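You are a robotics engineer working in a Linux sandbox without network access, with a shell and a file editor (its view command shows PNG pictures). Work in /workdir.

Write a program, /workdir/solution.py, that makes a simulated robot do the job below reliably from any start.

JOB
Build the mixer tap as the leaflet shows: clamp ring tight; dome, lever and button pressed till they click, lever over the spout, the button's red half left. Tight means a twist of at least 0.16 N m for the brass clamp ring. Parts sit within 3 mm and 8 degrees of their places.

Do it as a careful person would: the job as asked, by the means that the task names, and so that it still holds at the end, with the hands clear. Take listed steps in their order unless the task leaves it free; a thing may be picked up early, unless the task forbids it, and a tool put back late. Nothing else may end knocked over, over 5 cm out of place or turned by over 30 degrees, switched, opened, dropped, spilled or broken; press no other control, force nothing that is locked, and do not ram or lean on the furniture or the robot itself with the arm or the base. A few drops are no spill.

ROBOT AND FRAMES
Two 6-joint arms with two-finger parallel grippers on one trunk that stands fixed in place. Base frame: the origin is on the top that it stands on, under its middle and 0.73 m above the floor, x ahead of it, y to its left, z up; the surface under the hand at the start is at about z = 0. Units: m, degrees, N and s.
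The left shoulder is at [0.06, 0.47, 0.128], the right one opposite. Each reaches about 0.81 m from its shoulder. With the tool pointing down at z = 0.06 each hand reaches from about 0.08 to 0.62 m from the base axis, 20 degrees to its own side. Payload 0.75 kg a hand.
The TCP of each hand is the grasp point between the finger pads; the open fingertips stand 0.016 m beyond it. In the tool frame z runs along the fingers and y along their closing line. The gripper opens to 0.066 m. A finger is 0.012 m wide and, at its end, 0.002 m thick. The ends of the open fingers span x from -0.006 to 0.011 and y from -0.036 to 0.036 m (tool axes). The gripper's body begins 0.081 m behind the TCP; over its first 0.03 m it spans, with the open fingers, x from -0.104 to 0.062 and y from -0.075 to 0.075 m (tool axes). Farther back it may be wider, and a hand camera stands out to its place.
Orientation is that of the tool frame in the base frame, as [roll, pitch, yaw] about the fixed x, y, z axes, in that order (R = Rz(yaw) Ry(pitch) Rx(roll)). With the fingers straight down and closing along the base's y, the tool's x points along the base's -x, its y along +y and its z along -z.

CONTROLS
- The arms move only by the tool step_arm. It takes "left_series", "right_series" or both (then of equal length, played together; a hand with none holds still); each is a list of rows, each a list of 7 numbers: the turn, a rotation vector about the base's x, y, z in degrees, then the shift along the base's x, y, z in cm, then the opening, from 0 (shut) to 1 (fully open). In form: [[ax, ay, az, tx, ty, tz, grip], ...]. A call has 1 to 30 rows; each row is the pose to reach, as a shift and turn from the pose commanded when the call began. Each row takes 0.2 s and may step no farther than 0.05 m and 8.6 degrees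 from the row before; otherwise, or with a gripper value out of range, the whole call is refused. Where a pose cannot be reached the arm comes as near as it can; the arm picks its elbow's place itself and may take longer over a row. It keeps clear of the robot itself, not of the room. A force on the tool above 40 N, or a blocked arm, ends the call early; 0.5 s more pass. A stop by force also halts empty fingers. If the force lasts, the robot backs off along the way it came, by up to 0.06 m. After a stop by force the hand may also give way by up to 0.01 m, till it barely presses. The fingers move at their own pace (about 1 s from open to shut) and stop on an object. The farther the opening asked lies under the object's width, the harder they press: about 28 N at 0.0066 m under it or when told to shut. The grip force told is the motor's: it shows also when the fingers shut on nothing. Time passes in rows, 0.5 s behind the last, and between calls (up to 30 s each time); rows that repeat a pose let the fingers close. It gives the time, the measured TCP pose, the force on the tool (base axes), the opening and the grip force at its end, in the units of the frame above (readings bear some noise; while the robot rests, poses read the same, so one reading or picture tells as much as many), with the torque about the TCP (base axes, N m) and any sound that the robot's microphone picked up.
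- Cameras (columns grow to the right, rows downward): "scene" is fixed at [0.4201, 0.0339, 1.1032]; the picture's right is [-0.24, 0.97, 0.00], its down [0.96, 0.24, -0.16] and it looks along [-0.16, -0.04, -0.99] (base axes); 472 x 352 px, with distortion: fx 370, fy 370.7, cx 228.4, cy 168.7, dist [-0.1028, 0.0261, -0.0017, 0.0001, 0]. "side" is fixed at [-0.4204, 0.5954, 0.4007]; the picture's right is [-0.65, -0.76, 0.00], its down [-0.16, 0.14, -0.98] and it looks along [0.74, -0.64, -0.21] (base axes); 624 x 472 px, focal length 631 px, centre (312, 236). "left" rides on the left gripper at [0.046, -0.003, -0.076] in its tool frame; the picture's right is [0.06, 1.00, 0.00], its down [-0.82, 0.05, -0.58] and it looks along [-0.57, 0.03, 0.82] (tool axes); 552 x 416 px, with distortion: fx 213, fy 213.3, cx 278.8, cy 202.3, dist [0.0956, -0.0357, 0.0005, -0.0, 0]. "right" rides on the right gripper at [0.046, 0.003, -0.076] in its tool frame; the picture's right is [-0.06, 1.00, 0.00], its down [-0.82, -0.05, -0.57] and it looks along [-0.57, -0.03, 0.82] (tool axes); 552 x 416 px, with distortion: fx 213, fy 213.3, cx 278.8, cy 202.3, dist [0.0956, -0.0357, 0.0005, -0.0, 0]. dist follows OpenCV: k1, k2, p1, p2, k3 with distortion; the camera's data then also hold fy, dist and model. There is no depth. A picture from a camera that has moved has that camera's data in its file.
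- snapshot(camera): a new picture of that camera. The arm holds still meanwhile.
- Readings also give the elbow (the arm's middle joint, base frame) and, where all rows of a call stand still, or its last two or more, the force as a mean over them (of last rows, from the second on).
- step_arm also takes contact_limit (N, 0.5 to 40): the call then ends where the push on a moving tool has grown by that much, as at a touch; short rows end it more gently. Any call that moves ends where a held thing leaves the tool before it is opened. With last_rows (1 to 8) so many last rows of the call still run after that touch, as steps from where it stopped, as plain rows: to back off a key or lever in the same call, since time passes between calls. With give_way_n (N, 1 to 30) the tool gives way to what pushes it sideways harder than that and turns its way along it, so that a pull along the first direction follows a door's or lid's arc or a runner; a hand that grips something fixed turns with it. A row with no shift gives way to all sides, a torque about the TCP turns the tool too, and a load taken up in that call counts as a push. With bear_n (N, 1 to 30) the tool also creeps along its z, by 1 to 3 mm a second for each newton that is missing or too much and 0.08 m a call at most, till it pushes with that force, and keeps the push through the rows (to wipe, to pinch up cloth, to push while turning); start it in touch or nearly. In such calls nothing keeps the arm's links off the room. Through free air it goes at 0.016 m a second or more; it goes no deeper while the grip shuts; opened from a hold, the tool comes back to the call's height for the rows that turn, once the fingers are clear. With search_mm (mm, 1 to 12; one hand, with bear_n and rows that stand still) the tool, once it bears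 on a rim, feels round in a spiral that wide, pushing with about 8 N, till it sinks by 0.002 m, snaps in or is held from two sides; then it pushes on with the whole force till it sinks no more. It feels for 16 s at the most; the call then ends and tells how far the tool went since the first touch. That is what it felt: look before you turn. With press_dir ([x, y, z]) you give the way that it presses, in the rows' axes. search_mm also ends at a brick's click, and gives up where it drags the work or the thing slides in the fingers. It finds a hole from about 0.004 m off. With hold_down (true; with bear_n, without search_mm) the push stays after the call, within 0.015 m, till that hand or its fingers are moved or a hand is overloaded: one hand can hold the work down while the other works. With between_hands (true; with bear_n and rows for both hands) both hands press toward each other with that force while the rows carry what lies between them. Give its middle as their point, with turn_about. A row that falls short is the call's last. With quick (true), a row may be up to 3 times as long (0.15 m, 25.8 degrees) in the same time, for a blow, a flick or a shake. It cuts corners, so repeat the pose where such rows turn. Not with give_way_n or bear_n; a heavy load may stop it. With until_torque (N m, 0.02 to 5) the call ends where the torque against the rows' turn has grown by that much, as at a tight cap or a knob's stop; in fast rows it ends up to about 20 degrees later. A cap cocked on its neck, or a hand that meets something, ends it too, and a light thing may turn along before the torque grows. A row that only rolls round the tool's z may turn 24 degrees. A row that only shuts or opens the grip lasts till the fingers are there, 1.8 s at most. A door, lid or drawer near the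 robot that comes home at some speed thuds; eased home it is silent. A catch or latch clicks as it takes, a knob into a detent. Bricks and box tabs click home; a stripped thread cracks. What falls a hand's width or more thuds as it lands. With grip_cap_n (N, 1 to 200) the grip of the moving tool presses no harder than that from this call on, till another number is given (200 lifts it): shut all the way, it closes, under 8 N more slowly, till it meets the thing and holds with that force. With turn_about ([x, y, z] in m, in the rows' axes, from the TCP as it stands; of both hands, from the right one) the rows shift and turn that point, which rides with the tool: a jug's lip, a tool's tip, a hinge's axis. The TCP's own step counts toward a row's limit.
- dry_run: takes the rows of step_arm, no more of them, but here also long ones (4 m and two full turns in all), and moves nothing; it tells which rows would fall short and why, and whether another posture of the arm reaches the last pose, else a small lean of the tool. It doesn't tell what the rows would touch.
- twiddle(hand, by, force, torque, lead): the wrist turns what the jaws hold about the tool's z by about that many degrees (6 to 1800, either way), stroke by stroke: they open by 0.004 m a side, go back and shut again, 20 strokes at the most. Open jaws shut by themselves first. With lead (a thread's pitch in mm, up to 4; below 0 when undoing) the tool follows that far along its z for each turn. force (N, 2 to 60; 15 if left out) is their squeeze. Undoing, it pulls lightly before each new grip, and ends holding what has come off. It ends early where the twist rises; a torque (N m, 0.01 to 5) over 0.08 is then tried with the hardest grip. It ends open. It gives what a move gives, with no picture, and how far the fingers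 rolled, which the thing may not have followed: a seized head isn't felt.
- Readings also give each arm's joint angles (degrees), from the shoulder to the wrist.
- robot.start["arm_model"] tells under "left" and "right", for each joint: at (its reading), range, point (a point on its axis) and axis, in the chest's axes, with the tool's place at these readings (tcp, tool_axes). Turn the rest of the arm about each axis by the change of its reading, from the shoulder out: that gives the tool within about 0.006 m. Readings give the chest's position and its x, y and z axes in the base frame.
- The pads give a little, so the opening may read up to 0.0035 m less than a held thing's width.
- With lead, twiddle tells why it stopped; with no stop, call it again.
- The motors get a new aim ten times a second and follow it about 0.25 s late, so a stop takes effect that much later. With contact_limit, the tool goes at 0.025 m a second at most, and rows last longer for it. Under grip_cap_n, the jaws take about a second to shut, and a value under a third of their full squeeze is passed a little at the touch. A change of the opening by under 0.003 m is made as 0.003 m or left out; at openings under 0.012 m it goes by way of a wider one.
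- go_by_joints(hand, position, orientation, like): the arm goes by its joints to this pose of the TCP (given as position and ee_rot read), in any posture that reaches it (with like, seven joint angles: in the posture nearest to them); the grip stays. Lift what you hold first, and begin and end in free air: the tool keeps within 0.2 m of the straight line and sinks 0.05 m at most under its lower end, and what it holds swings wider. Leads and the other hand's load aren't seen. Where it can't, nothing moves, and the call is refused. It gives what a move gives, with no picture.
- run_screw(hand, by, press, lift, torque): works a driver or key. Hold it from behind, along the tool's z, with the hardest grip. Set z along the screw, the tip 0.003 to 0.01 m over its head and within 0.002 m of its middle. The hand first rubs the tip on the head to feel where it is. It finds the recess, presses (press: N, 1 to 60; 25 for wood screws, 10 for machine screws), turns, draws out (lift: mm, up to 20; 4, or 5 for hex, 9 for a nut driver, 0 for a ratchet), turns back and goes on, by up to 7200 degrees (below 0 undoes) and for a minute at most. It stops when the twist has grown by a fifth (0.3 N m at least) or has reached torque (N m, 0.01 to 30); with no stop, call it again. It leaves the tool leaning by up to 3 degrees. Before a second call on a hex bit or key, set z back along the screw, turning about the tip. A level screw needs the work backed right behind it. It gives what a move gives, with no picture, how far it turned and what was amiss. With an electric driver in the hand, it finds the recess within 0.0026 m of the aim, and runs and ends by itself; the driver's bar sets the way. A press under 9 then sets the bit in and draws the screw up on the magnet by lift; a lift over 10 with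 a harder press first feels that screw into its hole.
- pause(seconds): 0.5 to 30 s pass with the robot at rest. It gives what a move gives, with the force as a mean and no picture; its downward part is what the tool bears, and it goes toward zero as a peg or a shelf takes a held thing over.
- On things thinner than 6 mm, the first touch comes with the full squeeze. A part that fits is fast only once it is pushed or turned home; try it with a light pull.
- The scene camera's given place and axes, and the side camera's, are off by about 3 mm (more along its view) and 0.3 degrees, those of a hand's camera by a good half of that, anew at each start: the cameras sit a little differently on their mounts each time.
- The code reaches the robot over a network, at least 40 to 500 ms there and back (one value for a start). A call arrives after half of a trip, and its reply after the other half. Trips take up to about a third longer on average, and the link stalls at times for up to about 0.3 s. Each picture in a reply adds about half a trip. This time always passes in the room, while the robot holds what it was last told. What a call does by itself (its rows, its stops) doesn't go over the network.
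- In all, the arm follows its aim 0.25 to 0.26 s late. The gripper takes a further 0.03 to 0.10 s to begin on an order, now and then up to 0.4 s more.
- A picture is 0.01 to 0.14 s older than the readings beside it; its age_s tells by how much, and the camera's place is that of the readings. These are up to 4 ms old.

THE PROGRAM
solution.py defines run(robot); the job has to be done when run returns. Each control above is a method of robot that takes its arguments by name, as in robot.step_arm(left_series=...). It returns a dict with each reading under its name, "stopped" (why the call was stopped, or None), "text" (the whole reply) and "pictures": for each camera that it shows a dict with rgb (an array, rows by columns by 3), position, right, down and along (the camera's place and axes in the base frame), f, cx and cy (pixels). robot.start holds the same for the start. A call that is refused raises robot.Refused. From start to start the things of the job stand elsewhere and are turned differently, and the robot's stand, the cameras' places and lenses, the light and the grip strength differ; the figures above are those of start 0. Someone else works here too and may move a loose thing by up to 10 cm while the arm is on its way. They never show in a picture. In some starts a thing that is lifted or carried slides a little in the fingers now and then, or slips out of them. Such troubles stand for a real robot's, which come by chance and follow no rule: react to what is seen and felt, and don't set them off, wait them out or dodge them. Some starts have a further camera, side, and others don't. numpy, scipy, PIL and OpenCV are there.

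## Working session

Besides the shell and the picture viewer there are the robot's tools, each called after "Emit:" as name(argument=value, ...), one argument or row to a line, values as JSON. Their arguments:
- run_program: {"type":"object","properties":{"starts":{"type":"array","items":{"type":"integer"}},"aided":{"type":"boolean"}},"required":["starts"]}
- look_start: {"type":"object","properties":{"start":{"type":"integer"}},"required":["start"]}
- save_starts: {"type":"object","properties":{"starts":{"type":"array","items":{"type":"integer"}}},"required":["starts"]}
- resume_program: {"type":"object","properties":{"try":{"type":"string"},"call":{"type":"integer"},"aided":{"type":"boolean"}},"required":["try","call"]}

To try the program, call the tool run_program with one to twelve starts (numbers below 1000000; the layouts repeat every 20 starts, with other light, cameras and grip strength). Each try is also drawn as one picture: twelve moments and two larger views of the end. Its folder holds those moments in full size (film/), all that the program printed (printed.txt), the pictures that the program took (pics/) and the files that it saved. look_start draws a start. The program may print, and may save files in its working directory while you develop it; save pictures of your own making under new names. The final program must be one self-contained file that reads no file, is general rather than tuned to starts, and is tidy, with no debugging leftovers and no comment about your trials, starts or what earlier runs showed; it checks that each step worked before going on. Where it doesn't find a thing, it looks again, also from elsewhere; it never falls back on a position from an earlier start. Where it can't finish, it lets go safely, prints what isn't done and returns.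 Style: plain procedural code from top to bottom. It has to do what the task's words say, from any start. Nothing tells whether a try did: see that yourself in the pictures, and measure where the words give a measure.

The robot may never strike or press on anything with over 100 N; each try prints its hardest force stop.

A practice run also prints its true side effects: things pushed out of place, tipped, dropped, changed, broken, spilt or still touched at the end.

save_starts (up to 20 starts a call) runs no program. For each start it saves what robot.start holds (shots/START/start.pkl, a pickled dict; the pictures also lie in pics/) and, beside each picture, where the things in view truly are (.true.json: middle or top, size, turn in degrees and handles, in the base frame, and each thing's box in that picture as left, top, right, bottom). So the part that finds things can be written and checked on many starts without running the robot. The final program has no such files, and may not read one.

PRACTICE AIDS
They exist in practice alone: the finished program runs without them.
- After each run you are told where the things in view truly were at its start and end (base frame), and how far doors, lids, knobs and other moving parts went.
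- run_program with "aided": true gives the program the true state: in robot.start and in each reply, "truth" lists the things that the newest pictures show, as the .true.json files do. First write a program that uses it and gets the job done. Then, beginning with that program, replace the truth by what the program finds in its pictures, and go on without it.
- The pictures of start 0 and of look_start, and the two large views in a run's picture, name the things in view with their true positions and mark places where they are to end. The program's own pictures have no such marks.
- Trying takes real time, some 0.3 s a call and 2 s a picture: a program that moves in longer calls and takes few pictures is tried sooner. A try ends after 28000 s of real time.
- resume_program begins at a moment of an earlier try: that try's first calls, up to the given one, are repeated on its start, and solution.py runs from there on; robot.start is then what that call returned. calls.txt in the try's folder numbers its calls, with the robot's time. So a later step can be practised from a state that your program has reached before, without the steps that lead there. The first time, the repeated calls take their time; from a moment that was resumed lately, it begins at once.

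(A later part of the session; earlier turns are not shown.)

```bash
cd /workdir && cat dev/b_model.py dev/c_motion.py
```

```text
# ---------------------------------------------------------------- the parts' shapes

PLAIN, DARK, RED, BLUE, BRASS, GREY, SHINY = range(7)   # colours; PLAIN is table or wood, SHINY grey or dark
ANY = 7                                                  # a mirror, which may show any colour


def slab_corners(slab):
    return np.array([[side * half, y, z] for y, half, foot, top in slab
                     for side, z in ((-1, foot), (1, foot), (1, top), (-1, top))], float)


def shape(profile, slabs=(), lines=(), rests=((90, 0),), hole=ANY, fluke=0.16):
    """A part in its own frame (on its axis, at its foot), from sizes in mm.

    profile: the closed outline that is spun round the axis, as (radius, height, colour of the face
    that follows, whether the corner shows as an edge); slabs: square pieces along y, as a colour and
    two sections (y, half width, foot, top); lines: further straight edges; rests: how it can lie
    when it has fallen, as degrees about y and about its axis; hole: the colour seen through it;
    fluke: by how much a wrong fit can beat the right one."""
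    solid = np.zeros((480, 140), np.uint8)
    cv2.fillPoly(solid, [np.rint(np.array(profile)[:, :2] * 4).astype(np.int32)], 1)
    edges, walls, faces, colours = [], [], [], []
    angles = np.linspace(0, 2 * np.pi, 25)
    rim = np.c_[np.cos(angles), np.sin(angles), 0 * angles]
    for (radius, height, colour, sharp), (next_radius, next_height, _, _) in zip(profile, profile[1:] + profile[:1]):
        if sharp:
            angles = np.linspace(0, 2 * np.pi, int(16 + 2.2 * radius), endpoint=False)
            cos, sin, zero = np.cos(angles), np.sin(angles), 0 * angles
            edges.append(np.c_[radius * cos, radius * sin, height + zero, -sin, cos, zero])
        if radius == next_radius > 0 and next_height > height:
            walls.append((radius, height, next_height))
        one, other = rim * radius + [0, 0, height], rim * next_radius + [0, 0, next_height]
        for k in range(24 if radius or next_radius else 0):
            faces.append([one[k], one[k + 1], other[k + 1], other[k]])
            colours.append(colour)
    lines = list(lines)
    for colour, *sections in slabs:
        corners = slab_corners(sections)
        for k in range(4):
            after = (k + 1) % 4
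            lines += [corners[[k, after]], corners[[k + 4, after + 4]], corners[[k, k + 4]]]
            faces.append(corners[[k, k + 4, after + 4, after]])
        faces += [corners[:4], corners[:3:-1]]
        colours += [colour] * 6
    edges += [segment(a, b, 3 + int(np.linalg.norm(np.subtract(a, b)) / 3)) for a, b in lines]
    faces = np.array(faces) * MM
    return dict(solid=cv2.erode(solid, np.ones((3, 3), np.uint8)).astype(bool),
                edges=np.vstack(edges) * np.r_[[MM] * 3, [1] * 3], walls=np.array(walls) * MM,
                slabs=[np.array(sections) * MM for _, *sections in slabs], faces=faces,
                rests=np.array(rests) * DEG, hole=hole, fluke=fluke,
                middle=np.array([0, 0, faces[..., 2].max() / 2]), colours=np.array(colours), corners=np.unique(faces.reshape(-1, 3).round(5), axis=0))


BODY = shape([(0, 18, ANY, 0), (27.5, 18, ANY, 0), (27.5, 100, GREY, 1), (21, 100, BRASS, 0), (21, 112, BRASS, 1),
              (18, 112, BRASS, 1), (18, 82, BRASS, 0), (0, 82, BRASS, 0)])
SEAL = shape([(10.3, 0, DARK, 1), (16.7, 0, DARK, 1), (16.7, 8, DARK, 1), (10.3, 8, DARK, 1)], fluke=0.5)
CARTRIDGE = shape([(0, 0, BLUE, 0), (17.5, 0, BLUE, 1), (17.5, 8.4, GREY, 1), (17.5, 31.2, GREY, 1),
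                   (12.1, 31.2, GREY, 0), (12.1, 43.4, GREY, 1), (0, 43.4, GREY, 0)],
                  [(GREY, (-4.5, 4.5, 43.4, 62), (4.5, 4.5, 43.4, 62)), (BLUE, (17.3, 3, 0, 20), (20.5, 3, 0, 20))])
RING = shape([(21.3, 0, BRASS, 1), (24, 0, BRASS, 1), (24, 19.5, BRASS, 1), (12.5, 20, BRASS, 1),
              (12.5, 16, BRASS, 0), (21.3, 16, BRASS, 0)], rests=((90, 0), (180, 0)), hole=DARK)
DOME = shape([(25, 0, GREY, 1), (27, 0, ANY, 1), (27, 28, GREY, 1), (20.8, 35, GREY, 1),
              (14.7, 35, DARK, 1), (14.7, 33, DARK, 0), (25, 27, DARK, 0)], rests=((90, 0), (180, 0)), hole=DARK)
LIMITER = shape([(6.9, 0, RED, 1), (11.8, 0, RED, 1), (11.8, 9, RED, 1), (6.9, 9, RED, 1)], fluke=0.32)
LEVER = shape([(0, 9, GREY, 0), (19, 9, GREY, 0), (19, 0, GREY, 0), (22, 0, ANY, 1), (22, 21.3, GREY, 1),
               (20, 24, GREY, 1), (8.4, 24, ANY, 1), (8.4, 30, GREY, 1), (5.5, 30, GREY, 1), (4.3, 28.8, ANY, 1),
               (4.3, 24, ANY, 0), (0, 24, GREY, 0)], [(GREY, (-84, 7.2, 25, 28.4), (-20, 8.2, 18, 22))],
              rests=((90, 10), (90, 170), (146, 3), (146, 177), (180, 0)), fluke=0.24)
BUTTON = shape([(0, 0, GREY, 0), (4, 0, ANY, 1), (4, 5, GREY, 0), (9, 5, ANY, 1), (9, 13, GREY, 1),
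                (7.9, 14, BLUE, 1), (0, 14, BLUE, 0)], lines=[((0, -7, 14), (0, 0, 14)), ((0, 0, 14), (0, 7, 14))] * 2,
               rests=((45, 0), (90, 0), (180, 0)), fluke=0.4)
BUTTON["colours"][(BUTTON["colours"] == BLUE) & (BUTTON["faces"][..., 0].mean(1) < 0)] = RED
ROD = shape([(0, 0, GREY, 0), (3, 0, ANY, 1), (3, 74, ANY, 0), (7, 77, ANY, 0), (7, 89, SHINY, 1), (0, 90, GREY, 0)],
            rests=((87, 0),), fluke=0.36)


def hidden_by(model, eye, points):
    """Which points the part hides from eye; all in the part's frame."""
    ways = eye - points
    ways /= np.linalg.norm(ways, axis=1)[:, None]
    probes = points[:, None] + np.geomspace(0.8 * MM, 0.09, 36)[:, None] * ways[:, None]
    x, y, z = np.moveaxis(probes, -1, 0)
    rows, columns = np.rint(z * 4000).astype(int), np.rint(np.hypot(x, y) * 4000).astype(int)
    inside = (rows > 0) & model["solid"][np.clip(rows, 0, 479), np.minimum(columns, 139)]
    for slab in model["slabs"]:
        half, foot, top = (np.interp(y, slab[:, 0], slab[:, k], left=0, right=0) for k in (1, 2, 3))
        inside |= (np.abs(x) < half - 0.1 * MM) & (z > foot + 0.1 * MM) & (z < top - 0.1 * MM)
    return inside.any(1)


def visible_edges(view, model, pose):
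    """Points and tangents, in the part's frame, of the edges that the view shows."""
    eye = apply(inverse(pose), view["pose"][:3, 3])
    edges = [model["edges"]]
    for radius, foot, top in model["walls"]:
        if np.hypot(*eye[:2]) > 1.2 * radius:
            for sign in (-1, 1):
                angle = np.arctan2(eye[1], eye[0]) + sign * np.arccos(radius / np.hypot(*eye[:2]))
                x, y = radius * np.cos(angle), radius * np.sin(angle)
                edges.append(segment((x, y, foot), (x, y, top), 2 + int((top - foot) / (3 * MM))))
    edges = np.vstack(edges)
    edges = edges[~hidden_by(model, eye, edges[:, :3])]
    points = apply(pose, edges[:, :3])
    beyond = apply(inverse(view["tool"]), points)[:, 2] > FINGERTIP
    hidden = beyond & behind_fingers(view, project(view, points))
    for other, place in view.get("in the way", []):
        hidden |= hidden_by(other, apply(inverse(place), view["pose"][:3, 3]), apply(inverse(place), points))
    return edges[~hidden, :3], edges[~hidden, 3:]


def edge_strength(view, pixels, normals, reach):
    offsets, colour = profiles(view["rgb"], pixels, normals, reach + 2)
    slope = ndimage.gaussian_filter1d(colour, 1.5, 1, order=1)
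    strength = np.linalg.norm(slope, axis=2) / np.sqrt((colour.mean(2) + 20) / 100)
    return offsets[4:-4], np.nan_to_num(strength[:, 4:-4])


def leeway(shifts, turns, frame=np.eye(4)):
    """The spread of a pose along and about a frame's axes, from millimetres and degrees."""
    return np.kron(np.eye(2), frame[:3, :3]) * np.r_[np.multiply(shifts, MM), np.multiply(turns, DEG)]


def fit_part(view, model, guess, spread, pivot=0.0):
    """The part's pose from its edges in a hand's view, and the share of the edges that agree.

    spread is that of the guess, whose turns are about the point at height pivot on the axis."""
    about = shift(0, 0, pivot)
    pose, prior, share = guess, np.linalg.inv(spread @ spread.T), 0.0
    for reach in (20, 8, 3, 2):
        points, tangents = visible_edges(view, model, pose)
        if len(points) < 12:
            return guess, 0.0
        pixels, normals = edge_normals(view, apply(pose, points), tangents @ pose[:3, :3].T)
        slopes = np.stack([((project(view, apply(nudged(pose @ about, step) @ inverse(about), points)) - pixels)
                            * normals).sum(1) / 1e-6 for step in 1e-6 * np.eye(6)], 1)
        offsets, strength = edge_strength(view, pixels, normals, reach)
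        so_far = difference(pose @ about, guess @ about)
        if reach > 3:
            broad = ndimage.gaussian_filter1d(np.sqrt(np.minimum(strength, 16)), reach / 8, 1)
            tries = np.random.default_rng(0).normal(size=(3000, 6)) @ spread.T * reach / 18
            index = np.clip(np.rint((tries @ slopes.T - offsets[0]) * 2), 0, len(offsets) - 1).astype(int)
            oddness = ((tries + so_far) @ prior * (tries + so_far)).sum(1)
            step = tries[(broad[np.arange(len(points)), index].mean(1) - 0.015 * oddness).argmax()]
        else:
            errors, height = peaks(offsets, strength * np.exp(-0.25 * (offsets / reach) ** 2))
            seen = height > 1.5
            step, _, left = robust_step(slopes[seen], errors[seen], 1.2, reach, prior, so_far)
            share = (np.abs(left) < 0.8).sum() / max(12, (strength.max(1) > 0).sum())
        pose = nudged(pose @ about, step) @ inverse(about)
    return pose, share


def best_fit(view, model, guess, spread, other_guesses, wider, pivot=0.0):
    """The fit near the guess, unless a wider search finds a clearly better one."""
    def merit(fit):
        return fit[1] + likeness(view, model, fit[0], margin=False)[0][0]
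    near = fit_part(view, model, guess, spread, pivot)
    far = max((fit_part(view, model, other, wider, pivot) for other in other_guesses), key=merit, default=near)
    return far if merit(far) > merit(near) + model["fluke"] else near


# ---------------------------------------------------------------- fine motion

def slopes_at(arm, point):
    """The joint angles, and the Jacobian of a point that rides with the tool."""
    joints = fine_joints(arm)
    jacobian = forward(arm, joints)[1]
    jacobian[:3] += np.cross(jacobian[3:].T, point - true_pose(arm)[:3, 3]).T
    return joints, jacobian


def settle(arm, goal, held=np.eye(4), near=0.6 * MM, level=1.2 * MM, tries=8):
    """Brings the tool, or what it holds, close to a goal that lies a few millimetres off.

    Only the shoulder and the wrist move, since the other joints stick and then jump too far."""
    for _ in range(tries):
        now = true_pose(arm) @ held
        error = difference(goal, now)
        off_level = error[2] > level or error[2] < -level and arm["push"] < TOUCH
        if not off_level and (arm["push"] > TOUCH or np.hypot(*error[:2]) < near and abs(error[5]) < 1.2 * DEG):
            return
        joints, jacobian = slopes_at(arm, now[:3, 3])
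        used, rows = ([1, 3, 4, 5], [0, 1, 2, 5]) if off_level else ([3, 4, 5], [0, 1, 5])
        step = np.zeros(6)
        step[used] = np.linalg.solve(jacobian[np.ix_(rows, used)], error[rows])
        drive(arm, joints + np.clip(step, -0.2, 0.2) * (np.abs(step) > 0.07 * DEG), 0.008)


def dip(arm, depth):
    """Lowers the tool by the shoulder alone, till it has sunk that far or meets something."""
    height = true_pose(arm)[2, 3] - depth
    for _ in range(8):
        left = true_pose(arm)[2, 3] - height
        if left < 0.5 * MM or arm["push"] > TOUCH:
            return
        joints, jacobian = slopes_at(arm, true_pose(arm)[:3, 3])
        drive(arm, joints - np.eye(6)[1] * np.clip(left, 1.5 * MM, 3 * MM) / jacobian[2, 1], 0.002)


def sink(arm, goal, force):
    """Lowers the tool straight to the goal, but only till it pushes with that force or a catch clicks."""
    load, clicks, aside = 0.0, arm["clicks"], np.zeros(2)
    for _ in range(40):
        now = true_pose(arm)
        if now[2, 3] < goal[2, 3] + 1 * MM or arm["push"] > force or arm["clicks"] > clicks or load > force + 15:
            break
        if load == 0 and arm["push"] > TOUCH:
            load = arm["push"] + 4
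        aside = np.clip(0.8 * aside + 0.5 * (goal - now)[:2, 3], -6 * MM, 6 * MM) * (load > 0)
        move(arm, shift(*aside) @ at_height(goal, max(goal[2, 3], now[2, 3] - (3 if load else 5) * MM)), 0.002, load)
        if load and true_pose(arm)[2, 3] > now[2, 3] - 1.5 * MM:
            load += 3
    ease_off(arm)
```

```bash
cd /workdir && cat dev/d_plan.py dev/e_find.py
```

```text
# ---------------------------------------------------------------- keeping clear

def block(frame, x, y, half_x, half_y, rounding, top):
    """An obstacle that stands on the table: a box with rounded corners."""
    return [*apply(frame, [x, y, 0])[:2], heading(frame), half_x, half_y, rounding, top]


def robot_blocks(arms):
    """The table, the camera mast with its foot, and the arms' bases."""
    base = np.eye(4)
    return [block(base, 0, 0, 9, 9, 0, 0), block(base, 0, 0, 0, 0, 0.052, 0.06), block(base, 0, 0, 0, 0, 0.045, 0.11),
            block(base, -0.08, 0, 0.075, 0, 0.028, 1)] + [block(base, *arm["points"][0][:2], 0, 0, 0.1, 0.2) for arm in arms]


def tap_blocks(tap):
    """The board, the spout, the body and the rod's tube."""
    return [block(tap, -0.02, 0, 0.085, 0.1, 0, BOARD_TOP), block(tap, -0.07, 0, 0.052, 0.016, 0, 0.085),
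            block(tap, 0, 0, 0, 0, 0.0275, 0.1), block(tap, 0.05, 0, 0, 0, 0.007, 0.06)]


def obstacles(room, without=None):
    blocks = room["fixtures"] + room["stands"]
    for name, pose in room["places"].items():
        if name != without:
            blocks += outline_blocks(PARTS[name]["model"], pose)
    return np.array(blocks)


def outline_blocks(model, pose):
    if tilt(pose) > 15 * DEG:
        corners = apply(pose, model["corners"])
        (x, y), (long, wide), angle = cv2.minAreaRect(corners[:, :2].astype(np.float32))
        return [[x, y, angle * DEG, long / 2, wide / 2, 0, corners[:, 2].max()]]
    blocks = [block(pose, 0, 0, 0, 0, radius, pose[2, 3] + top + 3 * MM) for radius, _, top in model["walls"]]
    return blocks + [block(pose, 0, slab[:, 0].mean(), slab[:, 1].max(), np.ptp(slab[:, 0]) / 2, 0,
                           pose[2, 3] + slab[:, 3].max()) for slab in model["slabs"]]


def gaps(blocks, balls):
    """How near some balls (x, y, z, radius) come to each obstacle."""
    x, y, yaw, half_x, half_y, rounding, top = blocks.T
    east, north = balls[:, :1] - x, balls[:, 1:2] - y
    along = np.abs(east * np.cos(yaw) + north * np.sin(yaw)) - half_x
    across = np.abs(north * np.cos(yaw) - east * np.sin(yaw)) - half_y
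    beside = np.hypot(np.maximum(along, 0), np.maximum(across, 0)) + np.minimum(np.maximum(along, across), 0)
    return (np.maximum(beside - rounding, balls[:, 2:3] - top) - balls[:, 3:]).min(0)


def hand_balls(width):
    """The hand as balls in the tool's frame."""
    balls = []
    for back in (0, 8, 16, 26, 38, 50, 65, 80):
        low, high, thick = (np.interp(back, [0, 50, 95], sizes) for sizes in ([-2, -24, -20], [9, 24, 20], [2, 23, 25]))
        balls += [[x, side * (width / MM / 2 + y), 16 - back, 0] for side in (-1, 1)
                  for x in (low, (low + high) / 2, high) for y in (0.1 * back, thick)]
    balls += [[x, y, -96, 15] for x in (-12, 12) for y in range(-60, 61, 20)] + [[48, 0, -84, 15]]
    balls += [[x, y, -108, 20] for x in (-84, -55) for y in (-10, 10)] + [[0, 0, z, 42] for z in (-140, -180, -220)]
    return np.array(balls) * MM


def carried(balls, pose):
    return np.c_[apply(pose, balls[:, :3]), balls[:, 3]]


def strain(arm, blocks, balls, pose, rise):
    """How awkward it is to take this pose and rise from it; infinite where it can't be done."""
    stretch = max(np.linalg.norm(to_wrist(arm, raised(pose, up))) for up in (0, rise))
    if stretch > 0.595:
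        return np.inf
    placed = carried(balls, pose)
    tips = balls[:, 2] > 0
    near_tips = gaps(blocks, placed[tips])
    near = min(gaps(blocks, placed[~tips]).min(), near_tips[blocks[:, 6] > placed[:, 2].min()].min(initial=1))
    if near_tips.min() < -0.5 * MM or near < 2 * MM:
        return np.inf
    joints = joints_for(arm, pose, 10 * DEG)
    if joints is None:
        return np.inf
    return (max(0, stretch - 0.56) / 0.025) ** 2 + (max(0, 0.02 - near) / 0.01) ** 2 \
        + (tilt(pose @ DOWN) / (28 * DEG)) ** 2 + (max(0, 60 - joints[4] / DEG) / 20) ** 2 + 0.3 * (joints[5] / np.pi) ** 2


def easiest(room, without, widths, grips, source, goals, arms=None):
    """The least strain, and the arm, grip and goal that have it. Grips are tool poses in the part's frame;
    the source and each goal are a pose of the part and how far it has to rise there; widths are the
    openings at the source and at the goal."""
    blocks = obstacles(room, without)
    taking, leaving = (hand_balls(min(0.066, width)) for width in np.broadcast_to(widths, 2))
    best = (np.inf, None, None, None)
    for arm in arms or room["arms"]:
        known = {}
        for grip in grips:
            first = 0.4 * arm["parked"] + (strain(arm, blocks, taking, source[0] @ grip, source[1]) if source else 0)
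            for goal, rise in goals:
                if first < best[0]:
                    key = tuple(np.rint((goal @ grip).ravel() * 999.7).astype(int))
                    if key not in known:
                        known[key] = strain(arm, blocks, leaving, goal @ grip, rise)
                    if first + known[key] < best[0]:
                        best = (first + known[key], arm, grip, goal)
    if best[1]: trace("plan", best[1]["name"], best[0], "lean", tilt(best[2] @ DOWN) / DEG, "yaws", source and heading(source[0] @ best[2]) / DEG, heading(best[3] @ best[2]) / DEG)
    return best


def plan(*question):
    """The easiest arm, grip and goal, where there has to be one."""
    least, *best = easiest(*question)
    if least == np.inf:
        raise Setback("no hand can get at it")
    return best


def within_reach(arm, pose):
    """The pose, leaning outward as far as it takes to reach it in comfort."""
    towards = bearing(arm, pose[:3, 3])
    for _ in range(20):
        if np.linalg.norm(to_wrist(arm, pose)) < 0.578:
            break
        pose = nudged(pose, np.array([0, 0, 0, np.sin(towards), -np.cos(towards), 0]) * 2 * DEG)
    return pose


def drawn_in(arm, pose):
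    """A pose high up between this one and the shoulder."""
    towards = bearing(arm, pose[:3, 3])
    out = pose.copy()
    out[:3, 3] = arm["points"][1] + [0.31 * np.cos(towards), 0.31 * np.sin(towards), 0.11]
    return out


def travel(room, arm, pose, without=None):
    """Moves the hand to a pose by a way that is clear, once the other hand is out of it."""
    for other in room["arms"]:
        if other is not arm and not other["parked"]:
            park(room, other)
    go_round(room, arm, pose, without)
    arm["parked"] = False


def go_round(room, arm, pose, without=None):
    blocks, balls = obstacles(room, without), hand_balls(max(arm["width"], arm["grip"] * 0.066))
    if arm["held"]:
        corners = apply(arm["held"]["pose"], PARTS[arm["held"]["name"]]["model"]["corners"])
        balls = np.vstack([balls, np.c_[corners, np.zeros(len(corners))]])
    here = true_pose(arm)
    wanted = min(0.015, *(gaps(blocks, carried(balls, end)).min() - 2 * MM for end in (here, pose)))
    top = max(here[2, 3], pose[2, 3])
    leaving = [[], [at_height(here, top)], [at_height(here, top + 0.05)], [drawn_in(arm, here)],
               [raised(here, 0.05), drawn_in(arm, here)]]
    arriving = [[], [at_height(pose, top)], [at_height(pose, top + 0.05)], [drawn_in(arm, pose)],
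                [drawn_in(arm, pose), raised(pose, 0.05)]]
    widest, best = min(wanted, 2 * MM) - 1e-6, None
    for i, k in sorted(np.ndindex(5, 5), key=sum):
        route = [fine_joints(arm)] + [joints_for(arm, within_reach(arm, stop)) for stop in leaving[i] + arriving[k]]
        route.append(joints_for(arm, pose))
        if any(joints is None for joints in route):
            continue
        gap = min(gaps(blocks, carried(balls, true_pose(arm, read, a + (b - a) * count / 16))).min()
                  for a, b in zip(route, route[1:]) for count, read in enumerate(way_between(arm, a, b, 16)))
        if gap > widest:
            widest, best = gap, route
        if gap >= wanted:
            break
    if best is None:
        raise Setback("no clear way")
    for joints in best[1:]:
        drive(arm, joints)


def park(room, arm):
    arm["grip"] = 1.0
    point = arm["points"][1] + [0.27, -0.03 * arm["side"], 0.14]
    go_round(room, arm, hand_down(point, bearing(arm, point)))
    arm["parked"] = True


# ---------------------------------------------------------------- finding things

TABLE_X, TABLE_Y = (-0.18, 0.63), (-0.52, 0.53)   # where things are looked for
MARGIN = 0.007   # of bare table or wood that is expected round a part
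TAP_OUTLINE = [((-26, 26, 18, 112), (26, 26, 18, 112)), ((-122, 17, 62, 85), (0, 17, 62, 85)),
               ((0, 7, 18, 60), (57, 7, 18, 60))]   # body, spout and the rod's tube, as slabs
UPRIGHT = ((0.0, 0.0),)
ROD_IN_STAND, STAND_TOP = 0.004, 0.034   # the heights of the rod's foot and of its stand


def tints(view):
    """How much lighter, warmer and greener each pixel is than the table round it, as logarithms."""
    logs = np.log(cv2.GaussianBlur(view["rgb"], (0, 0), 0.6) + 8)
    values = logs @ np.array([[1 / 3, 1, -0.5], [1 / 3, 0, 1], [1 / 3, -1, -0.5]], np.float32)
    coarse = cv2.resize(values, None, fx=0.25, fy=0.25, interpolation=cv2.INTER_AREA)
    lit = coarse[..., 0] > np.log(50)
    table = np.median(coarse[lit & (coarse[..., 1] < np.percentile(coarse[lit, 1], 15))], axis=0)
    weights = np.all(np.abs(coarse - table) < [0.7, 0.14, 0.05], axis=2).astype(np.float32)
    local = (cv2.GaussianBlur(coarse * weights[..., None], (0, 0), 5) + 1e-3 * table) \
        / (cv2.GaussianBlur(weights, (0, 0), 5)[..., None] + 1e-3)
    return values - cv2.resize(local, values.shape[1::-1])


def ramp(values, none, full):
    return np.clip((values - none) / (full - none), 0, 1)


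def colours_in(view):
    """For each colour, how far each pixel has it; for PLAIN, how far it has any of the others."""
    if "colours" not in view:
        light, warm, green = np.moveaxis(tints(view), 2, 0)
        dull = ramp(ndimage.maximum_filter(warm, 3), 0.55, 0.42) * ramp(np.abs(green), 0.09, 0.05)
        glare = ramp(light, 0.35, 0.5) * ramp(ndimage.maximum_filter(green, 41 if "tool" in view else 7), 0.09, 0.14)
        colours = {RED: ramp(green, -0.08, -0.28) * ramp(warm, 0.1, 0.35), BLUE: ramp(warm + green, -0.06, -0.25),
                   BRASS: np.maximum(ramp(green, 0.08, 0.16), glare),
                   DARK: ramp(np.minimum(warm, 0.25) - light, 0.25, 0.55) * ramp(warm, 0.7, 0.5),
                   GREY: np.maximum(ramp(warm, 0.06, 0.16) * ramp(light, -0.25, -0.05), ramp(light, 0.25, 0.45)) * dull}
        colours[PLAIN] = np.max(list(colours.values()), axis=0)
        colours[SHINY] = np.maximum(colours[GREY], colours[DARK])
        colours["wood"] = ramp(warm, 0.4, 0.6) * ramp(np.abs(green - 0.06), 0.08, 0.04)
        colours["table"] = ramp(np.abs(warm), 0.16, 0.06) * ramp(np.abs(light), 0.6, 0.3)
        colours["seen"] = np.ones_like(light)
        if "tool" in view:
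            free = ~behind_fingers(view, np.indices(light.shape[::-1]).T)
            colours = {name: shown * free for name, shown in colours.items()}
        view["colours"] = colours
    return view["colours"]


def cleared(room, view, others=()):
    """The view with the tap, and these other parts, blanked out."""
    outlines = [apply(room["tap"] @ spin(-90 * DEG), slab_corners(slab) * MM) for slab in TAP_OUTLINE]
    outlines += [apply(pose, PARTS[name]["model"]["corners"]) for name, pose in room["places"].items()
                 if name in others or name in room["done"]]
    covered = np.zeros(view["rgb"].shape[:2], np.uint8)
    for points in outlines:
        pixels = project(view, points)
        if (pixels[:, 0] > -999).any():
            cv2.fillConvexPoly(covered, cv2.convexHull(np.int32(np.rint(pixels[pixels[:, 0] > -999]))), 1)
    free = ndimage.maximum_filter(covered, 3) == 0
    return dict(view, colours={name: shown * free for name, shown in colours_in(view).items()})


def share_of(view, colour, points):
    """How much of a colour the view shows at a two-dimensional array of points."""
    return np.nan_to_num(sample(colours_in(view)[colour], project(view, points))).mean()


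def ground_grid(frame, half, cell):
    steps = np.arange(-round(half / cell), round(half / cell) + 1) * cell
    return apply(frame, np.stack(np.meshgrid(steps, steps, [0.0]), -1)[:, :, 0])


def stencil(model, pose, eye, centre, cell):
    """The part's colours as eye sees them against a level grid round centre, with a PLAIN margin."""
    faces = apply(pose, model["faces"])
    ways = faces.mean(1) - eye
    normals = np.cross(faces[:, 2] - faces[:, 0], faces[:, 3] - faces[:, 1])
    facing = (normals * ways).sum(1)
    mirrors_ceiling = ways[:, 2] * (normals ** 2).sum(1) > 2 * facing * normals[:, 2]
    colours = np.where((model["colours"] == ANY) & mirrors_ceiling, GREY, model["colours"])
    cast = (eye - centre + (faces - eye) * (centre[2] - eye[2]) / (faces[..., 2:] - eye[2]))[..., :2] / cell
    half = int(np.abs(cast).max() + MARGIN / cell) + 1
    image = np.zeros((2 * half + 1, 2 * half + 1), np.uint8)
    cast = np.rint((cast + half) * 16).astype(np.int32)
    for k in np.argsort(-np.linalg.norm(ways, axis=1)):
        if facing[k] < 0:
            cv2.fillConvexPoly(image, cast[k], int(colours[k]), shift=4)
    image[ndimage.binary_fill_holes(image) & (image == PLAIN)] = model["hole"]
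    beside = cv2.distanceTransform(np.uint8(image == PLAIN), cv2.DIST_L2, 3)
    image[(beside > MARGIN / cell) | (beside > 0) & (beside < 1.5)] = ANY
    return image


def likeness(view, model, pose, reach=0.0, margin=True):
    """How well the picture shows the part's colours (1 at best), with bare ground round it if margin,
    at each place of a grid round the pose; and those places."""
    eye, middle = view["pose"][:3, 3], apply(pose, model["middle"])
    cell = min(np.linalg.norm(eye - middle) / view["focal"][0], 1.5 * MM)
    image = stencil(model, pose, eye, middle, cell)
    steps = round(reach / cell)
    pixels = project(view, ground_grid(shift(*middle), (steps + len(image) // 2) * cell, cell))

    def overlap(colour, area):
        shown = np.nan_to_num(sample(colours_in(view)[colour], pixels))
        return cv2.matchTemplate(shown, np.float32(area), cv2.TM_CCORR).ravel()

    body = (image != PLAIN) & (image != ANY)
    scores = sum(overlap(colour, image == colour) for colour in np.unique(image[body]))
    scores = scores / np.maximum(overlap("seen", body), 0.6 * body.sum() + 1)
    if margin:
        scores -= overlap(PLAIN, image == PLAIN) / (image == PLAIN).sum()
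    return scores, ground_grid(shift(*pose[:3, 3]), steps * cell, cell).reshape(-1, 3)


def find_patch(view, evidence, height, inner, outer):
    """The frame in which the evidence is highest in an inner rectangle and lowest in the rest of an
    outer one (each as two corners), on a level at that height; and the contrast between them."""
    cell, best = 0.004, (-np.inf, None)
    half = np.abs(outer).max()
    spots = ground_grid(np.eye(4), half, cell)[..., :2]
    inside, around = (np.all((spots > low) & (spots < high), axis=2) for low, high in (inner, outer))
    around &= ~inside
    weights = np.float32(inside / inside.sum() - around / around.sum())
    for yaw in np.arange(-30, 31, 1.5) * DEG:
        frame = shift(0.35, 0, height) @ spin(yaw)
        shown = np.nan_to_num(sample(evidence, project(view, ground_grid(frame, 0.32 + half, cell))))
        scores = cv2.matchTemplate(shown, weights, cv2.TM_CCORR).ravel()
        if scores.max() > best[0]:
            best = scores.max(), shift(*ground_grid(frame, 0.32, cell).reshape(-1, 3)[scores.argmax()]) @ spin(yaw)
    return at_height(best[1], 0), best[0]


def find_tap(view):
    """The tap's frame by its board; None if the view does not show it."""
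    low, high = np.array([BOARD_X, BOARD_Y]).T
    tap, contrast = find_patch(view, colours_in(view)["wood"] - colours_in(view)["table"], BOARD_TOP,
                               (low, high), (low - 0.023, high + 0.023))
    if contrast < 0.6:
        return None
    guess = inverse(tap) @ view["pose"]
    spread = leeway((4, 4, 3), (0.1, 0.1, 2))
    spread[:3, 5] = np.cross([0, 0, spread[5, 5]], guess[:3, 3])
    pose, _, _, count = fit_board(view, guess, spread @ spread.T)
    trace("tap", contrast, count)
    tap = view["pose"] @ inverse(pose)
    return shift(*tap[:2, 3]) @ spin(heading(tap)) if count >= 35 else None


def find_leaflet(view):
    """The leaflet, which leans back from its foot, as obstacles; none if the view does not show it."""
    foot, contrast = find_patch(view, colours_in(view)[GREY] - colours_in(view)["table"], 0.0,
                                ((0, -0.21), (0.02, 0.21)), ((-0.02, -0.26), (0.02, 0.26)))
    trace("leaflet", contrast, foot[:2, 3] / MM, heading(foot) / DEG)
    return [block(foot, 0.1 + back, 0, 0.1, 0.215, 0, 1.43 * back + 0.02)
            for back in np.arange(0, 0.19, 0.015)] if contrast > 0.9 else []


def ground_at(room, points):
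    x, y, _ = apply(inverse(room["tap"]), points).T
    return BOARD_TOP * ((x > BOARD_X[0]) & (x < BOARD_X[1]) & (y > BOARD_Y[0]) & (y < BOARD_Y[1]))


def on_even_ground(room, name, pose):
    corners = apply(pose, PARTS[name]["model"]["corners"])
    corners = corners[corners[:, 2] < corners[:, 2].min() + BOARD_TOP]
    clear = not room["stands"] or gaps(np.array(room["stands"]), np.c_[corners[:, :2], 0 * corners[:, :2]]).min() > 0
    return (clear or name == "waste rod") and len(set(ground_at(room, corners))) == 1 and lowest(name, pose) < 2 * BOARD_TOP


def rest_poses(name, rests=UPRIGHT):
    """The part resting on the ground in these ways and in every direction, its middle over the origin."""
    model, poses = PARTS[name]["model"], []
    for angle, roll in rests:
        for yaw in ALL_ROUND if name in ("lever", "button") or 0 < angle < np.pi else [0.0]:
            pose = spin(yaw) @ turn([0, angle, 0]) @ spin(roll) @ shift(*-model["middle"])
            poses.append(raised(pose, ROD_IN_STAND * (name == "waste rod" and angle == 0) - lowest(name, pose)))
    return poses


def lowest(name, pose):
    return apply(pose, PARTS[name]["model"]["corners"])[:, 2].min()


def highest(name, pose):
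    return apply(pose, PARTS[name]["model"]["corners"])[:, 2].max()


def middle_of(name, pose):
    return apply(pose, PARTS[name]["model"]["middle"])


def best_match(room, view, name, poses, point, reach):
    """The likeness and the pose of what looks most like the part near a point."""
    best = (-1.0, None)
    for level in set(ground_at(room, ground_grid(shift(*point), reach, reach).reshape(-1, 3))):
        for pose in poses:
            start = shift(*point[:2], level) @ pose
            scores, places = likeness(view, PARTS[name]["model"], start, reach)
            scores[ground_at(room, places - pose[:3, 3]) != level] = -1
            place = shift(*(places[scores.argmax()] - start[:3, 3])) @ start
            if scores.max() > best[0] and gaps(np.array(room["fixtures"]), np.r_[middle_of(name, place), 0][None]).min() > 0:
                best = scores.max(), place
    return best


def sightings(room, view, name, rests=UPRIGHT):
    """What may be the part, resting in one of these ways, anywhere in the view: the likeliest first."""
    found, poses, eye = [], rest_poses(name, rests), view["pose"][:3, 3]
    for x in np.arange(*TABLE_X, 0.08):
        for y in np.arange(*TABLE_Y, 0.08):
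            shown, table = (share_of(view, key, ground_grid(shift(x, y), 0.06, 0.003)) for key in (PLAIN, "table"))
            if shown > 0.002 and np.hypot(x - eye[0], y - eye[1]) < 1.3 * eye[2] \
                    and (table > 0.1 or ground_at(room, [x, y, 0])):
                found.append(best_match(room, view, name, poses, np.array([x, y, 0]), 0.041))
    return sorted((one for one in found if one[0] > 0.12), key=lambda one: -one[0])


def find_stands(room, view):
    """The small wooden stands beside the board, as low obstacles."""
    spots = ground_grid(shift(0.25, 0, 0.005), 0.5, 0.002)
    pixels = project(view, spots)
    wood, table = (np.nan_to_num(sample(colours_in(view)[key], pixels)) for key in ("wood", "table"))
    labels, count = ndimage.label(ndimage.binary_closing(wood > 0.5, iterations=2))
    stands = []
    for label in range(1, count + 1):
        area = ndimage.binary_fill_holes(labels == label) if 150 < (labels == label).sum() < 900 else None
        if area is not None and wood[area].mean() > 0.8 \
                and table[ndimage.binary_dilation(area, iterations=7) & ~area].mean() > 0.15:
            (x, y), (long, wide), angle = cv2.minAreaRect(spots[area][:, :2].astype(np.float32))
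            stands.append([x, y, angle * DEG, long / 2, wide / 2, 0, 0.012])
    return stands


def red_side(view, pose):
    """The button's pose, turned so that its red half lies where the view shows it."""
    angles = np.arange(0, 360, 6) * DEG
    points = np.array([np.c_[radius * np.cos(angles), radius * np.sin(angles), 0 * angles + 14] for radius in (3, 4, 5, 6)])
    pixels = project(view, apply(pose, points * MM))
    redness = np.nan_to_num(sample(colours_in(view)[RED] - colours_in(view)[BLUE], pixels)).sum(0)
    return pose @ spin(np.arctan2(-redness @ np.sin(angles), -redness @ np.cos(angles)))


def lug_signs(view, pose, yaws):
    """For each of these turns of the cartridge, how clearly the view shows its blue lug (or not)."""
    lug = np.array([[x, y, z] for x in (-2, 0, 2) for y, z in ((19, 20), (20.5, 19), (20.5, 16), (20.5, 13))]) * MM
    signs = []
    for yaw in yaws:
        turned = pose @ spin(yaw - heading(pose))
        shown = ~hidden_by(CARTRIDGE, apply(inverse(turned), view["pose"][:3, 3]), lug)
        blue = np.nan_to_num(sample(colours_in(view)[BLUE], project(view, apply(turned, lug[None]))))[0]
        signs.append(((blue - 0.3) * shown).mean())
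    return np.array(signs)
```

```bash
cd /workdir && sed -n 1,330p dev/g_steps.py
```

```text
# ---------------------------------------------------------------- the parts and how they are handled

def part(model, sure, pad, width, squeeze, over, gate, inside, release, seat, yaw=None, x=0.0, press=None):
    """How a part is handled, from millimetres and newtons.

    sure: the likeness from which it counts as seen. pad, width, squeeze: the height on it, the width and
    the force of the grip. Heights of its foot on the tap: over what is there already, at the gate where it
    has to be lined up, where it is surely inside, where it is let go, and in its seat. yaw, x: its turn
    (None if it is round) and its place. press: the opening and the height at which fingertips push it home."""
    return dict(model=model, sure=sure, pad=pad * MM, width=width * MM, squeeze=squeeze, over=over * MM,
                gate=gate * MM, inside=inside * MM, release=release * MM, seat=seat * MM, yaw=yaw, x=x * MM,
                press=press and np.array(press) * MM)


PARTS = {
    "foot seal": part(SEAL, 0.62, 7, 34, 6, 112, 112, 113, 108, 82),
    "cartridge": part(CARTRIDGE, 0.6, 52, 9, 60, 119, 119, 106, 90, 90, yaw=-90 * DEG, press=(2, 62)),
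    "clamp ring": part(RING, 0.37, 9, 48, 60, 152, 119, 115.5, 111, 106),
    "dome": part(DOME, 0.5, 11, 54, 60, 152, 127, 123.5, 101, 100, press=(33, 35)),
    "limiter ring": part(LIMITER, 0.42, 6.5, 23.5, 20, 152, 152, 148.5, 139, 134),
    "lever": part(LEVER, 0.52, 9, 44, 60, 152, 146, 142.5, 136, 135, yaw=-90 * DEG, press=(9, 30)),
    "button": part(BUTTON, 0.3, 12, 18, 60, 165, 165, 163.5, 161, 159, yaw=-90 * DEG, press=(4, 14)),
    "waste rod": part(ROD, 0.65, 84, 14, 60, 62, 60, 56.5, 46, 18, x=50),
}
CLICKING = ("dome", "lever", "button")
# The parts that go on another part: which, and at what height on it.
GUIDES = {"clamp ring": ("cartridge", 0.043), "button": ("lever", 0.03)}
PAD = np.array([0.003, 0, 0.012])   # where the fingers touch, in the tool's frame
ALL_ROUND = np.arange(0, 360, 15) * DEG
LEANS = np.array([0, 10, -10, 18, -18, 25, -25, 31, 37, 43, 50]) * DEG
FALLEN = 35 * DEG
OPENINGS = np.array([0.02, 0.011])   # how much wider than a part the fingers open to take it and to leave it


def grips_at(height, yaws, leans):
    return [hand_down([0, 0, height], yaw) @ turn([0, -lean, 0]) @ shift(*-PAD) for lean in leans for yaw in yaws]


def grips_for(name, height, width, leans):
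    """The grips at which no other piece of the part, such as a lever's arm, is in the fingers' way."""
    grips = []
    for grip in grips_at(height, ALL_ROUND, leans):
        x, y, z = apply(inverse(grip), PARTS[name]["model"]["edges"][:, :3]).T
        back = FINGERTIP + 2 * MM - z
        if not np.any((np.abs(y) > width / 2 + 0.5 * MM) & (back > 0) & (np.abs(x - PAD[0]) < 7 * MM + 0.45 * back)):
            grips.append(grip)
    return grips


def seat_of(room, name, height="seat"):
    spec = PARTS[name]
    return room["tap"] @ shift(spec["x"], 0, spec[height]) @ spin(spec["yaw"] or 0.0)


def turning_of(name):
    """How far, in degrees, a fit may turn the part about its axis."""
    return 5 if name in ("lever", "cartridge") else 0.1


# ---------------------------------------------------------------- looking

def look_at(room, point, distance=0.12, leans=(0, 18, 35)):
    """A view of a point, from another side than the last ones, by the hand that gets there best; and that hand."""
    used = [yaw for spot, yaw in room["looks"][-3:] if np.linalg.norm(spot - point) < 0.03]
    yaws = [yaw for yaw in ALL_ROUND if all(abs(wrapped(yaw - old)) > 50 * DEG for old in used)]
    poses = [hand_down([0, 0, 0], yaw) @ turn([0, -lean * DEG, 0]) @ shift(0.3 * distance - 0.02, 0, -distance)
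             for lean in leans for yaw in yaws]
    looks, room["looks"] = room["looks"], []
    arm, pose, _ = plan(room, None, 0.066, poses, (shift(*point), 0), [(shift(*point), 0)])
    room["looks"] = looks + [(point, heading(pose))]
    arm["grip"] = 1.0
    travel(room, arm, shift(*point) @ pose)
    return look(arm), arm


def look_at_tap(arm):
    """A view near the tap, and what has to be added to the hand's pose to match it."""
    view = look(arm)
    sight_board(arm, view)
    return view, view["tool"] @ inverse(true_pose(arm))


def look_from_above(room):
    """The scene camera's view with both hands out of the way."""
    for arm in room["arms"]:
        if not arm["parked"]:
            park(room, arm)
    view = as_view(room["robot"].snapshot(camera="scene")["pictures"]["scene"])
    view["pose"] = room["scene offset"] @ view["pose"]
    return view


def calibrate(room, arm):
    """Has the arm look at its fingers, and at the tap's board from several sides."""
    sight_fingers(arm, look(arm))
    seen = 0
    for x, y, z, yaw in ((-0.02, 0.05, 0.24, 90), (-0.04, 0.04, 0.17, 45), (0, 0.03, 0.17, 135),
                         (0, 0, 0.2, 180), (-0.02, 0.1, 0.16, 90), (0, 0, 0.17, 20)):
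        pose = within_reach(arm, room["tap"] @ hand_down([x, y * arm["side"], z], -yaw * arm["side"] * DEG))
        if np.isfinite(strain(arm, obstacles(room), hand_balls(0.066), pose, 0)):
            travel(room, arm, pose)
            seen += sight_board(arm, look(arm))
    trace("calibrated", seen, arm["fix"][14:16] / MM, arm["fix"][16] / DEG)
    if seen < 3:
        raise Setback("the tap's board is not seen")


def survey(room):
    """Finds the tap, calibrates both arms on it, and notes what stands on the table."""
    scene = look_from_above(room)
    views = [scene] + [as_view(room["robot"].start["pictures"][arm["name"]]) for arm in room["arms"]]
    taps = [find_tap(view) for view in views]
    if all(tap is None for tap in taps):
        raise Setback("the tap is not seen")
    room["tap"][:] = next(tap for tap in taps if tap is not None)
    fixed = robot_blocks(room["arms"])
    room["fixtures"] = fixed + tap_blocks(room["tap"]) + find_leaflet(scene)
    left, right = room["arms"]
    calibrate(room, right)
    room["tap"][:] = inverse(footing(right, right["fix"])) @ room["tap"]
    right["fix"][14:] = 0
    if taps[0] is not None:
        room["scene offset"] = room["tap"] @ inverse(taps[0])
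    scene["pose"] = room["scene offset"] @ scene["pose"]
    room["fixtures"] = fixed + tap_blocks(room["tap"]) + find_leaflet(scene)
    calibrate(room, left)
    room["stands"] = find_stands(room, cleared(room, scene))
    for name in ("clamp ring", "limiter ring", "dome", "lever", "cartridge", "foot seal", "button"):
        for score, pose in sightings(room, cleared(room, scene, room["places"]), name)[:1]:
            trace("survey", name, score, vs(name, pose))
            if score > PARTS[name]["sure"]:
                room["places"][name] = pose
    locate(room, "waste rod")


def refine(room, view, name, pose):
    """The pose of a part that rests near this pose, perhaps leaning on something; and the edges' share."""
    model = PARTS[name]["model"]
    turning = 5 if FALLEN < tilt(pose) < np.pi - FALLEN else turning_of(name)
    others = [] if on_even_ground(room, name, pose) else [raised(pose, 0.002)]
    pose, share = best_fit(view, model, pose, leeway((2, 2, 0.3), (0.3, 0.3, turning)), others,
                           leeway((3, 3, 4), (12, 12, turning)), model["middle"][2])
    return red_side(view, pose) if name == "button" and tilt(pose) < FALLEN else pose, share


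def sight_part(room, view, name, pose):
    """The part's pose in a close view, where it was seen at this pose a moment ago."""
    scores, places = likeness(cleared(room, view), PARTS[name]["model"], pose, 0.012)
    loose, shown = lowest(name, pose) < 2 * BOARD_TOP, scores.max() > 0.7 * PARTS[name]["sure"]
    guesses = [pose] + [shift(*(places[scores.argmax()] - pose[:3, 3])) @ pose] * bool(loose and shown)
    pose, share = max((refine(room, view, name, guess) for guess in guesses), key=lambda found: found[1])
    trace("sight", scores.max(), share, vs(name, pose))
    if loose and not shown and share < 0.5:
        raise Setback("it has moved")
    return pose


def fallen_rests(room, name):
    """How else than upright the part may rest, once it has been seen somewhere or sought in vain."""
    return list(PARTS[name]["model"]["rests"]) if room["times"][name, "seen"] + room["times"][name, "lost"] else []


def inspect(room, name, point):
    """The part's pose if a close look finds it near the point. Notes what stands round it, too."""
    view, spec = look_at(room, point)[0], PARTS[name]
    others = [other for other in list(PARTS)[:-1] if other != name and other not in room["done"]]
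    for other in others:
        score, pose = best_match(room, cleared(room, view), other, rest_poses(other), point, 0.09)
        if score > PARTS[other]["sure"] + 0.15:
            room["places"][other] = pose
    view, found = cleared(room, view, room["places"]), []
    for angle, roll in [*UPRIGHT, *fallen_rests(room, name)]:
        score, pose = best_match(room, view, name, rest_poses(name, [(angle, roll)]), point, 0.045)
        sure = 0.5 if name == "button" and angle > 60 * DEG else spec["sure"]
        if score > sure and (name != "waste rod" or angle or in_stand(room, view, pose)):
            pose, share = refine(room, view, name, pose)
            trace("inspect", name, angle / DEG, score, share, "tilt", tilt(pose) / DEG, vs(name, pose))
            if share > (0.38 if angle else 0.25):
                found.append((score + share + (0.1 if room["times"][name, "taken"] else 0.25) * (angle == 0), pose))
    return max(found, key=lambda one: one[0])[1] if found else None


def in_stand(room, view, pose):
    wood = share_of(view, "wood", ground_grid(at_height(pose, STAND_TOP), 0.01, 0.002))
    return wood > 0.4 and not ground_at(room, pose[:3, 3])


def leads(room, name, last):
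    """Points where the part may be: where it was last, then what the scene camera and the hands see."""
    if name == "waste rod":
        yield from (np.array([*stand[:2], 0.06]) for stand in list(room["stands"]))
    if last is not None:
        yield last
    spots = [np.array([x, y, 0]) for x in (-0.1, 0.1, 0.28, 0.46) for y in (-0.35, -0.14, 0.14, 0.35)]
    spots.sort(key=lambda spot: np.linalg.norm(spot - (0 if last is None else last)))
    for spot in [None] + spots:
        try:
            view = look_from_above(room) if spot is None else look_at(room, spot, 0.21)[0]
        except Setback:
            continue
        view = cleared(room, view, room["places"])
        if name == "waste rod":
            yield from (np.array([*stand[:2], 0.06]) for stand in find_stands(room, view))
        for rests in ([] if name == "waste rod" else UPRIGHT, fallen_rests(room, name)):
            for score, pose in sightings(room, view, name, rests)[:3]:
                trace("lead", score, pose[:3, 3] / MM)
                if score > PARTS[name]["sure"] * (0.5 if spot is None else 0.85):
                    yield middle_of(name, pose)


def locate(room, name):
    """Finds the part on the table, passing over what has been taken for it again and again in vain."""
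    last, tried = room["places"].pop(name, None), []
    room["times"][name, "seen"] += last is not None
    for point in leads(room, name, None if last is None else middle_of(name, last)):
        if sum(np.linalg.norm(point[:2] - other) < 0.02 for other in tried) > 1:
            continue
        tried.append(point[:2])
        try:
            pose = inspect(room, name, point)
        except Setback:
            continue
        if pose is not None and sum(apart(pose, earlier) < 0.012 for earlier in room["found"][-4:]) < 4:
            room["found"].append(pose)
            room["places"][name] = pose
            if name == "waste rod" and tilt(pose) < FALLEN:
                stand = shift(*pose[:2, 3]) @ spin(heading(room["tap"]))
                room["stands"] = [one for one in room["stands"] if np.linalg.norm(one[:2] - pose[:2, 3]) > 0.03] \
                    + [block(stand, 0, 0, 0.014, 0.014, 0, STAND_TOP), block(stand, 0, 0, 0.014, 0.024, 0, 0.004)]
            return pose
    room["times"][name, "lost"] += 1
    room["found"] = []
    raise Setback("it is nowhere to be seen")


def find_lug(room, pose):
    """The cartridge's pose with its true turn, for which a hand goes round it till the lug shows."""
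    turns = np.arange(0, 360, 3) * DEG
    signs = 0 * turns
    for _ in range(5):
        view = look_at(room, middle_of("cartridge", pose), 0.1, (18, 30))[0]
        pose = room["places"]["cartridge"] = sight_part(room, view, "cartridge", pose)
        signs += ndimage.uniform_filter1d(lug_signs(view, pose, turns), 3, mode="wrap")
        pose = pose @ spin(turns[signs.argmax()] - heading(pose))
        rival = signs[np.abs(wrapped(turns - heading(pose))) > 35 * DEG].max()
        trace("lug", signs.max(), rival, vs("cartridge", pose))
        if signs.max() > max(0.45, rival + 0.35):
            return refine(room, view, "cartridge", pose)[0]
    raise Setback("its lug is not seen")


def perches(room, view, name):
    """Guesses at how the part may sit cocked on the tap."""
    model, gate = PARTS[name]["model"], seat_of(room, name, "gate")
    for lean in np.array([0, 18, 36]) * DEG:
        for way in ALL_ROUND[::3] if lean else [0]:
            step = [0, 0, -0.5 * np.sin(lean) * model["walls"][0, 0], lean * np.cos(way), lean * np.sin(way), 0]
            pose = nudged(gate @ shift(*model["middle"]), np.array(step)) @ shift(*-model["middle"])
            scores, places = likeness(view, model, pose, 0.014, margin=False)
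            yield shift(*(places[scores.argmax()] - pose[:3, 3])) @ pose


def sight_on_tap(room, name):
    """The part's pose if it is on the tap, however badly; else None."""
    spec, seat, turning = PARTS[name], seat_of(room, name), turning_of(name)
    resting = at_height(seat, spec["release"]) if name in ("foot seal", "clamp ring") else seat
    view, arm = look_at(room, middle_of(name, resting), 0.04 + spec["model"]["middle"][2], (0, -15, 15, -30))
    sight_board(arm, view)
    view["in the way"] = [(BODY, room["tap"])]
    straight = [at_height(seat, z) for z in np.arange(spec["seat"] + 0.003, spec["gate"] + 0.002, 0.005)]
    for guesses, enough in ((straight, 0.27), (perches(room, view, name), 0.48)):
        pose, share = best_fit(view, spec["model"], resting, leeway((0.8, 0.8, 2.5), (1, 1, turning)), guesses,
                               leeway((3, 3, 3), (8, 8, 2 * turning)), spec["model"]["middle"][2])
        pose = red_side(view, pose) if name == "button" else pose
        shown = likeness(view, spec["model"], pose, margin=False)[0][0]
        if name == "lever":
            shown -= likeness(view, LIMITER, room["places"]["limiter ring"], margin=False)[0][0]
        trace("on tap", shown, share, difference(pose, seat) / np.repeat([MM, DEG], 3), vs(name, pose))
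        if share > enough and shown > enough + 0.1:
            return pose
        if name == "foot seal" and share_of(view, DARK, ground_grid(seat_of(room, name, "gate"), 0.012, 0.001)) > 0.15:
            return seat
    return None


# ---------------------------------------------------------------- handling

def take(room, arm, name, grip, width):
    """Picks the part up from where it was seen last, by a grip of that width."""
    spec, pose = PARTS[name], room["places"][name]
    clear = highest(name, pose) - apply(pose @ grip, [0, 0, FINGERTIP])[2]
    arm["grip"] = min(1.0, (width + OPENINGS[0]) / 0.066)
    travel(room, arm, raised(pose @ grip, clear + 0.035))
    for above in (clear + 0.008, min(clear, 0.008)):
        pose = room["places"][name] = sight_part(room, look(arm), name, pose)
        move(arm, raised(pose @ grip, above + 0.003), 0.012)
        settle(arm, raised(pose @ grip, above), near=1.2 * MM, level=5 * MM)
    room["times"][name, "taken"] += 1
    settle(arm, pose @ grip, near=0.9 * MM, tries=5)
    pose = room["places"][name] = sight_part(room, look(arm), name, pose)
    if np.linalg.norm(difference(true_pose(arm), pose @ grip)[:3]) > 0.004:
        raise Setback("the fingers did not get round it")
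    held = inverse(true_pose(arm)) @ pose
    held[1, 3] -= apply(held @ grip, PAD)[1]
    if name == "cartridge" and width == spec["width"]:   # the fingers square its stem up
        held = held @ spin(wrapped(np.arctan2(-held[1, 0], held[1, 1]), np.pi / 2))
    set_grip(arm, 0, grip_cap_n=spec["squeeze"])
    arm["held"] = dict(name=name, pose=held, anchor=held, width=width, pad=apply(grip, PAD)[2])
    del room["places"][name]
    check_held(arm)
    rise = 0.045 if lowest(name, pose) < 2 * BOARD_TOP else spec["over"] + 0.012 - pose[2, 3]
    move(arm, raised(true_pose(arm), rise), 0.015)
    sight_held(arm, look(arm))


def check_held(arm):
    if not 0.75 * arm["held"]["width"] - 1 * MM < arm["width"] < arm["held"]["width"] + 4 * MM:
        raise Setback("it is not in the fingers")


def held_pose(arm):
    return true_pose(arm) @ arm["held"]["pose"]


def sight_held(arm, view):
    """Finds how the part lies in the fingers now."""
    check_held(arm)
    held = arm["held"]
```

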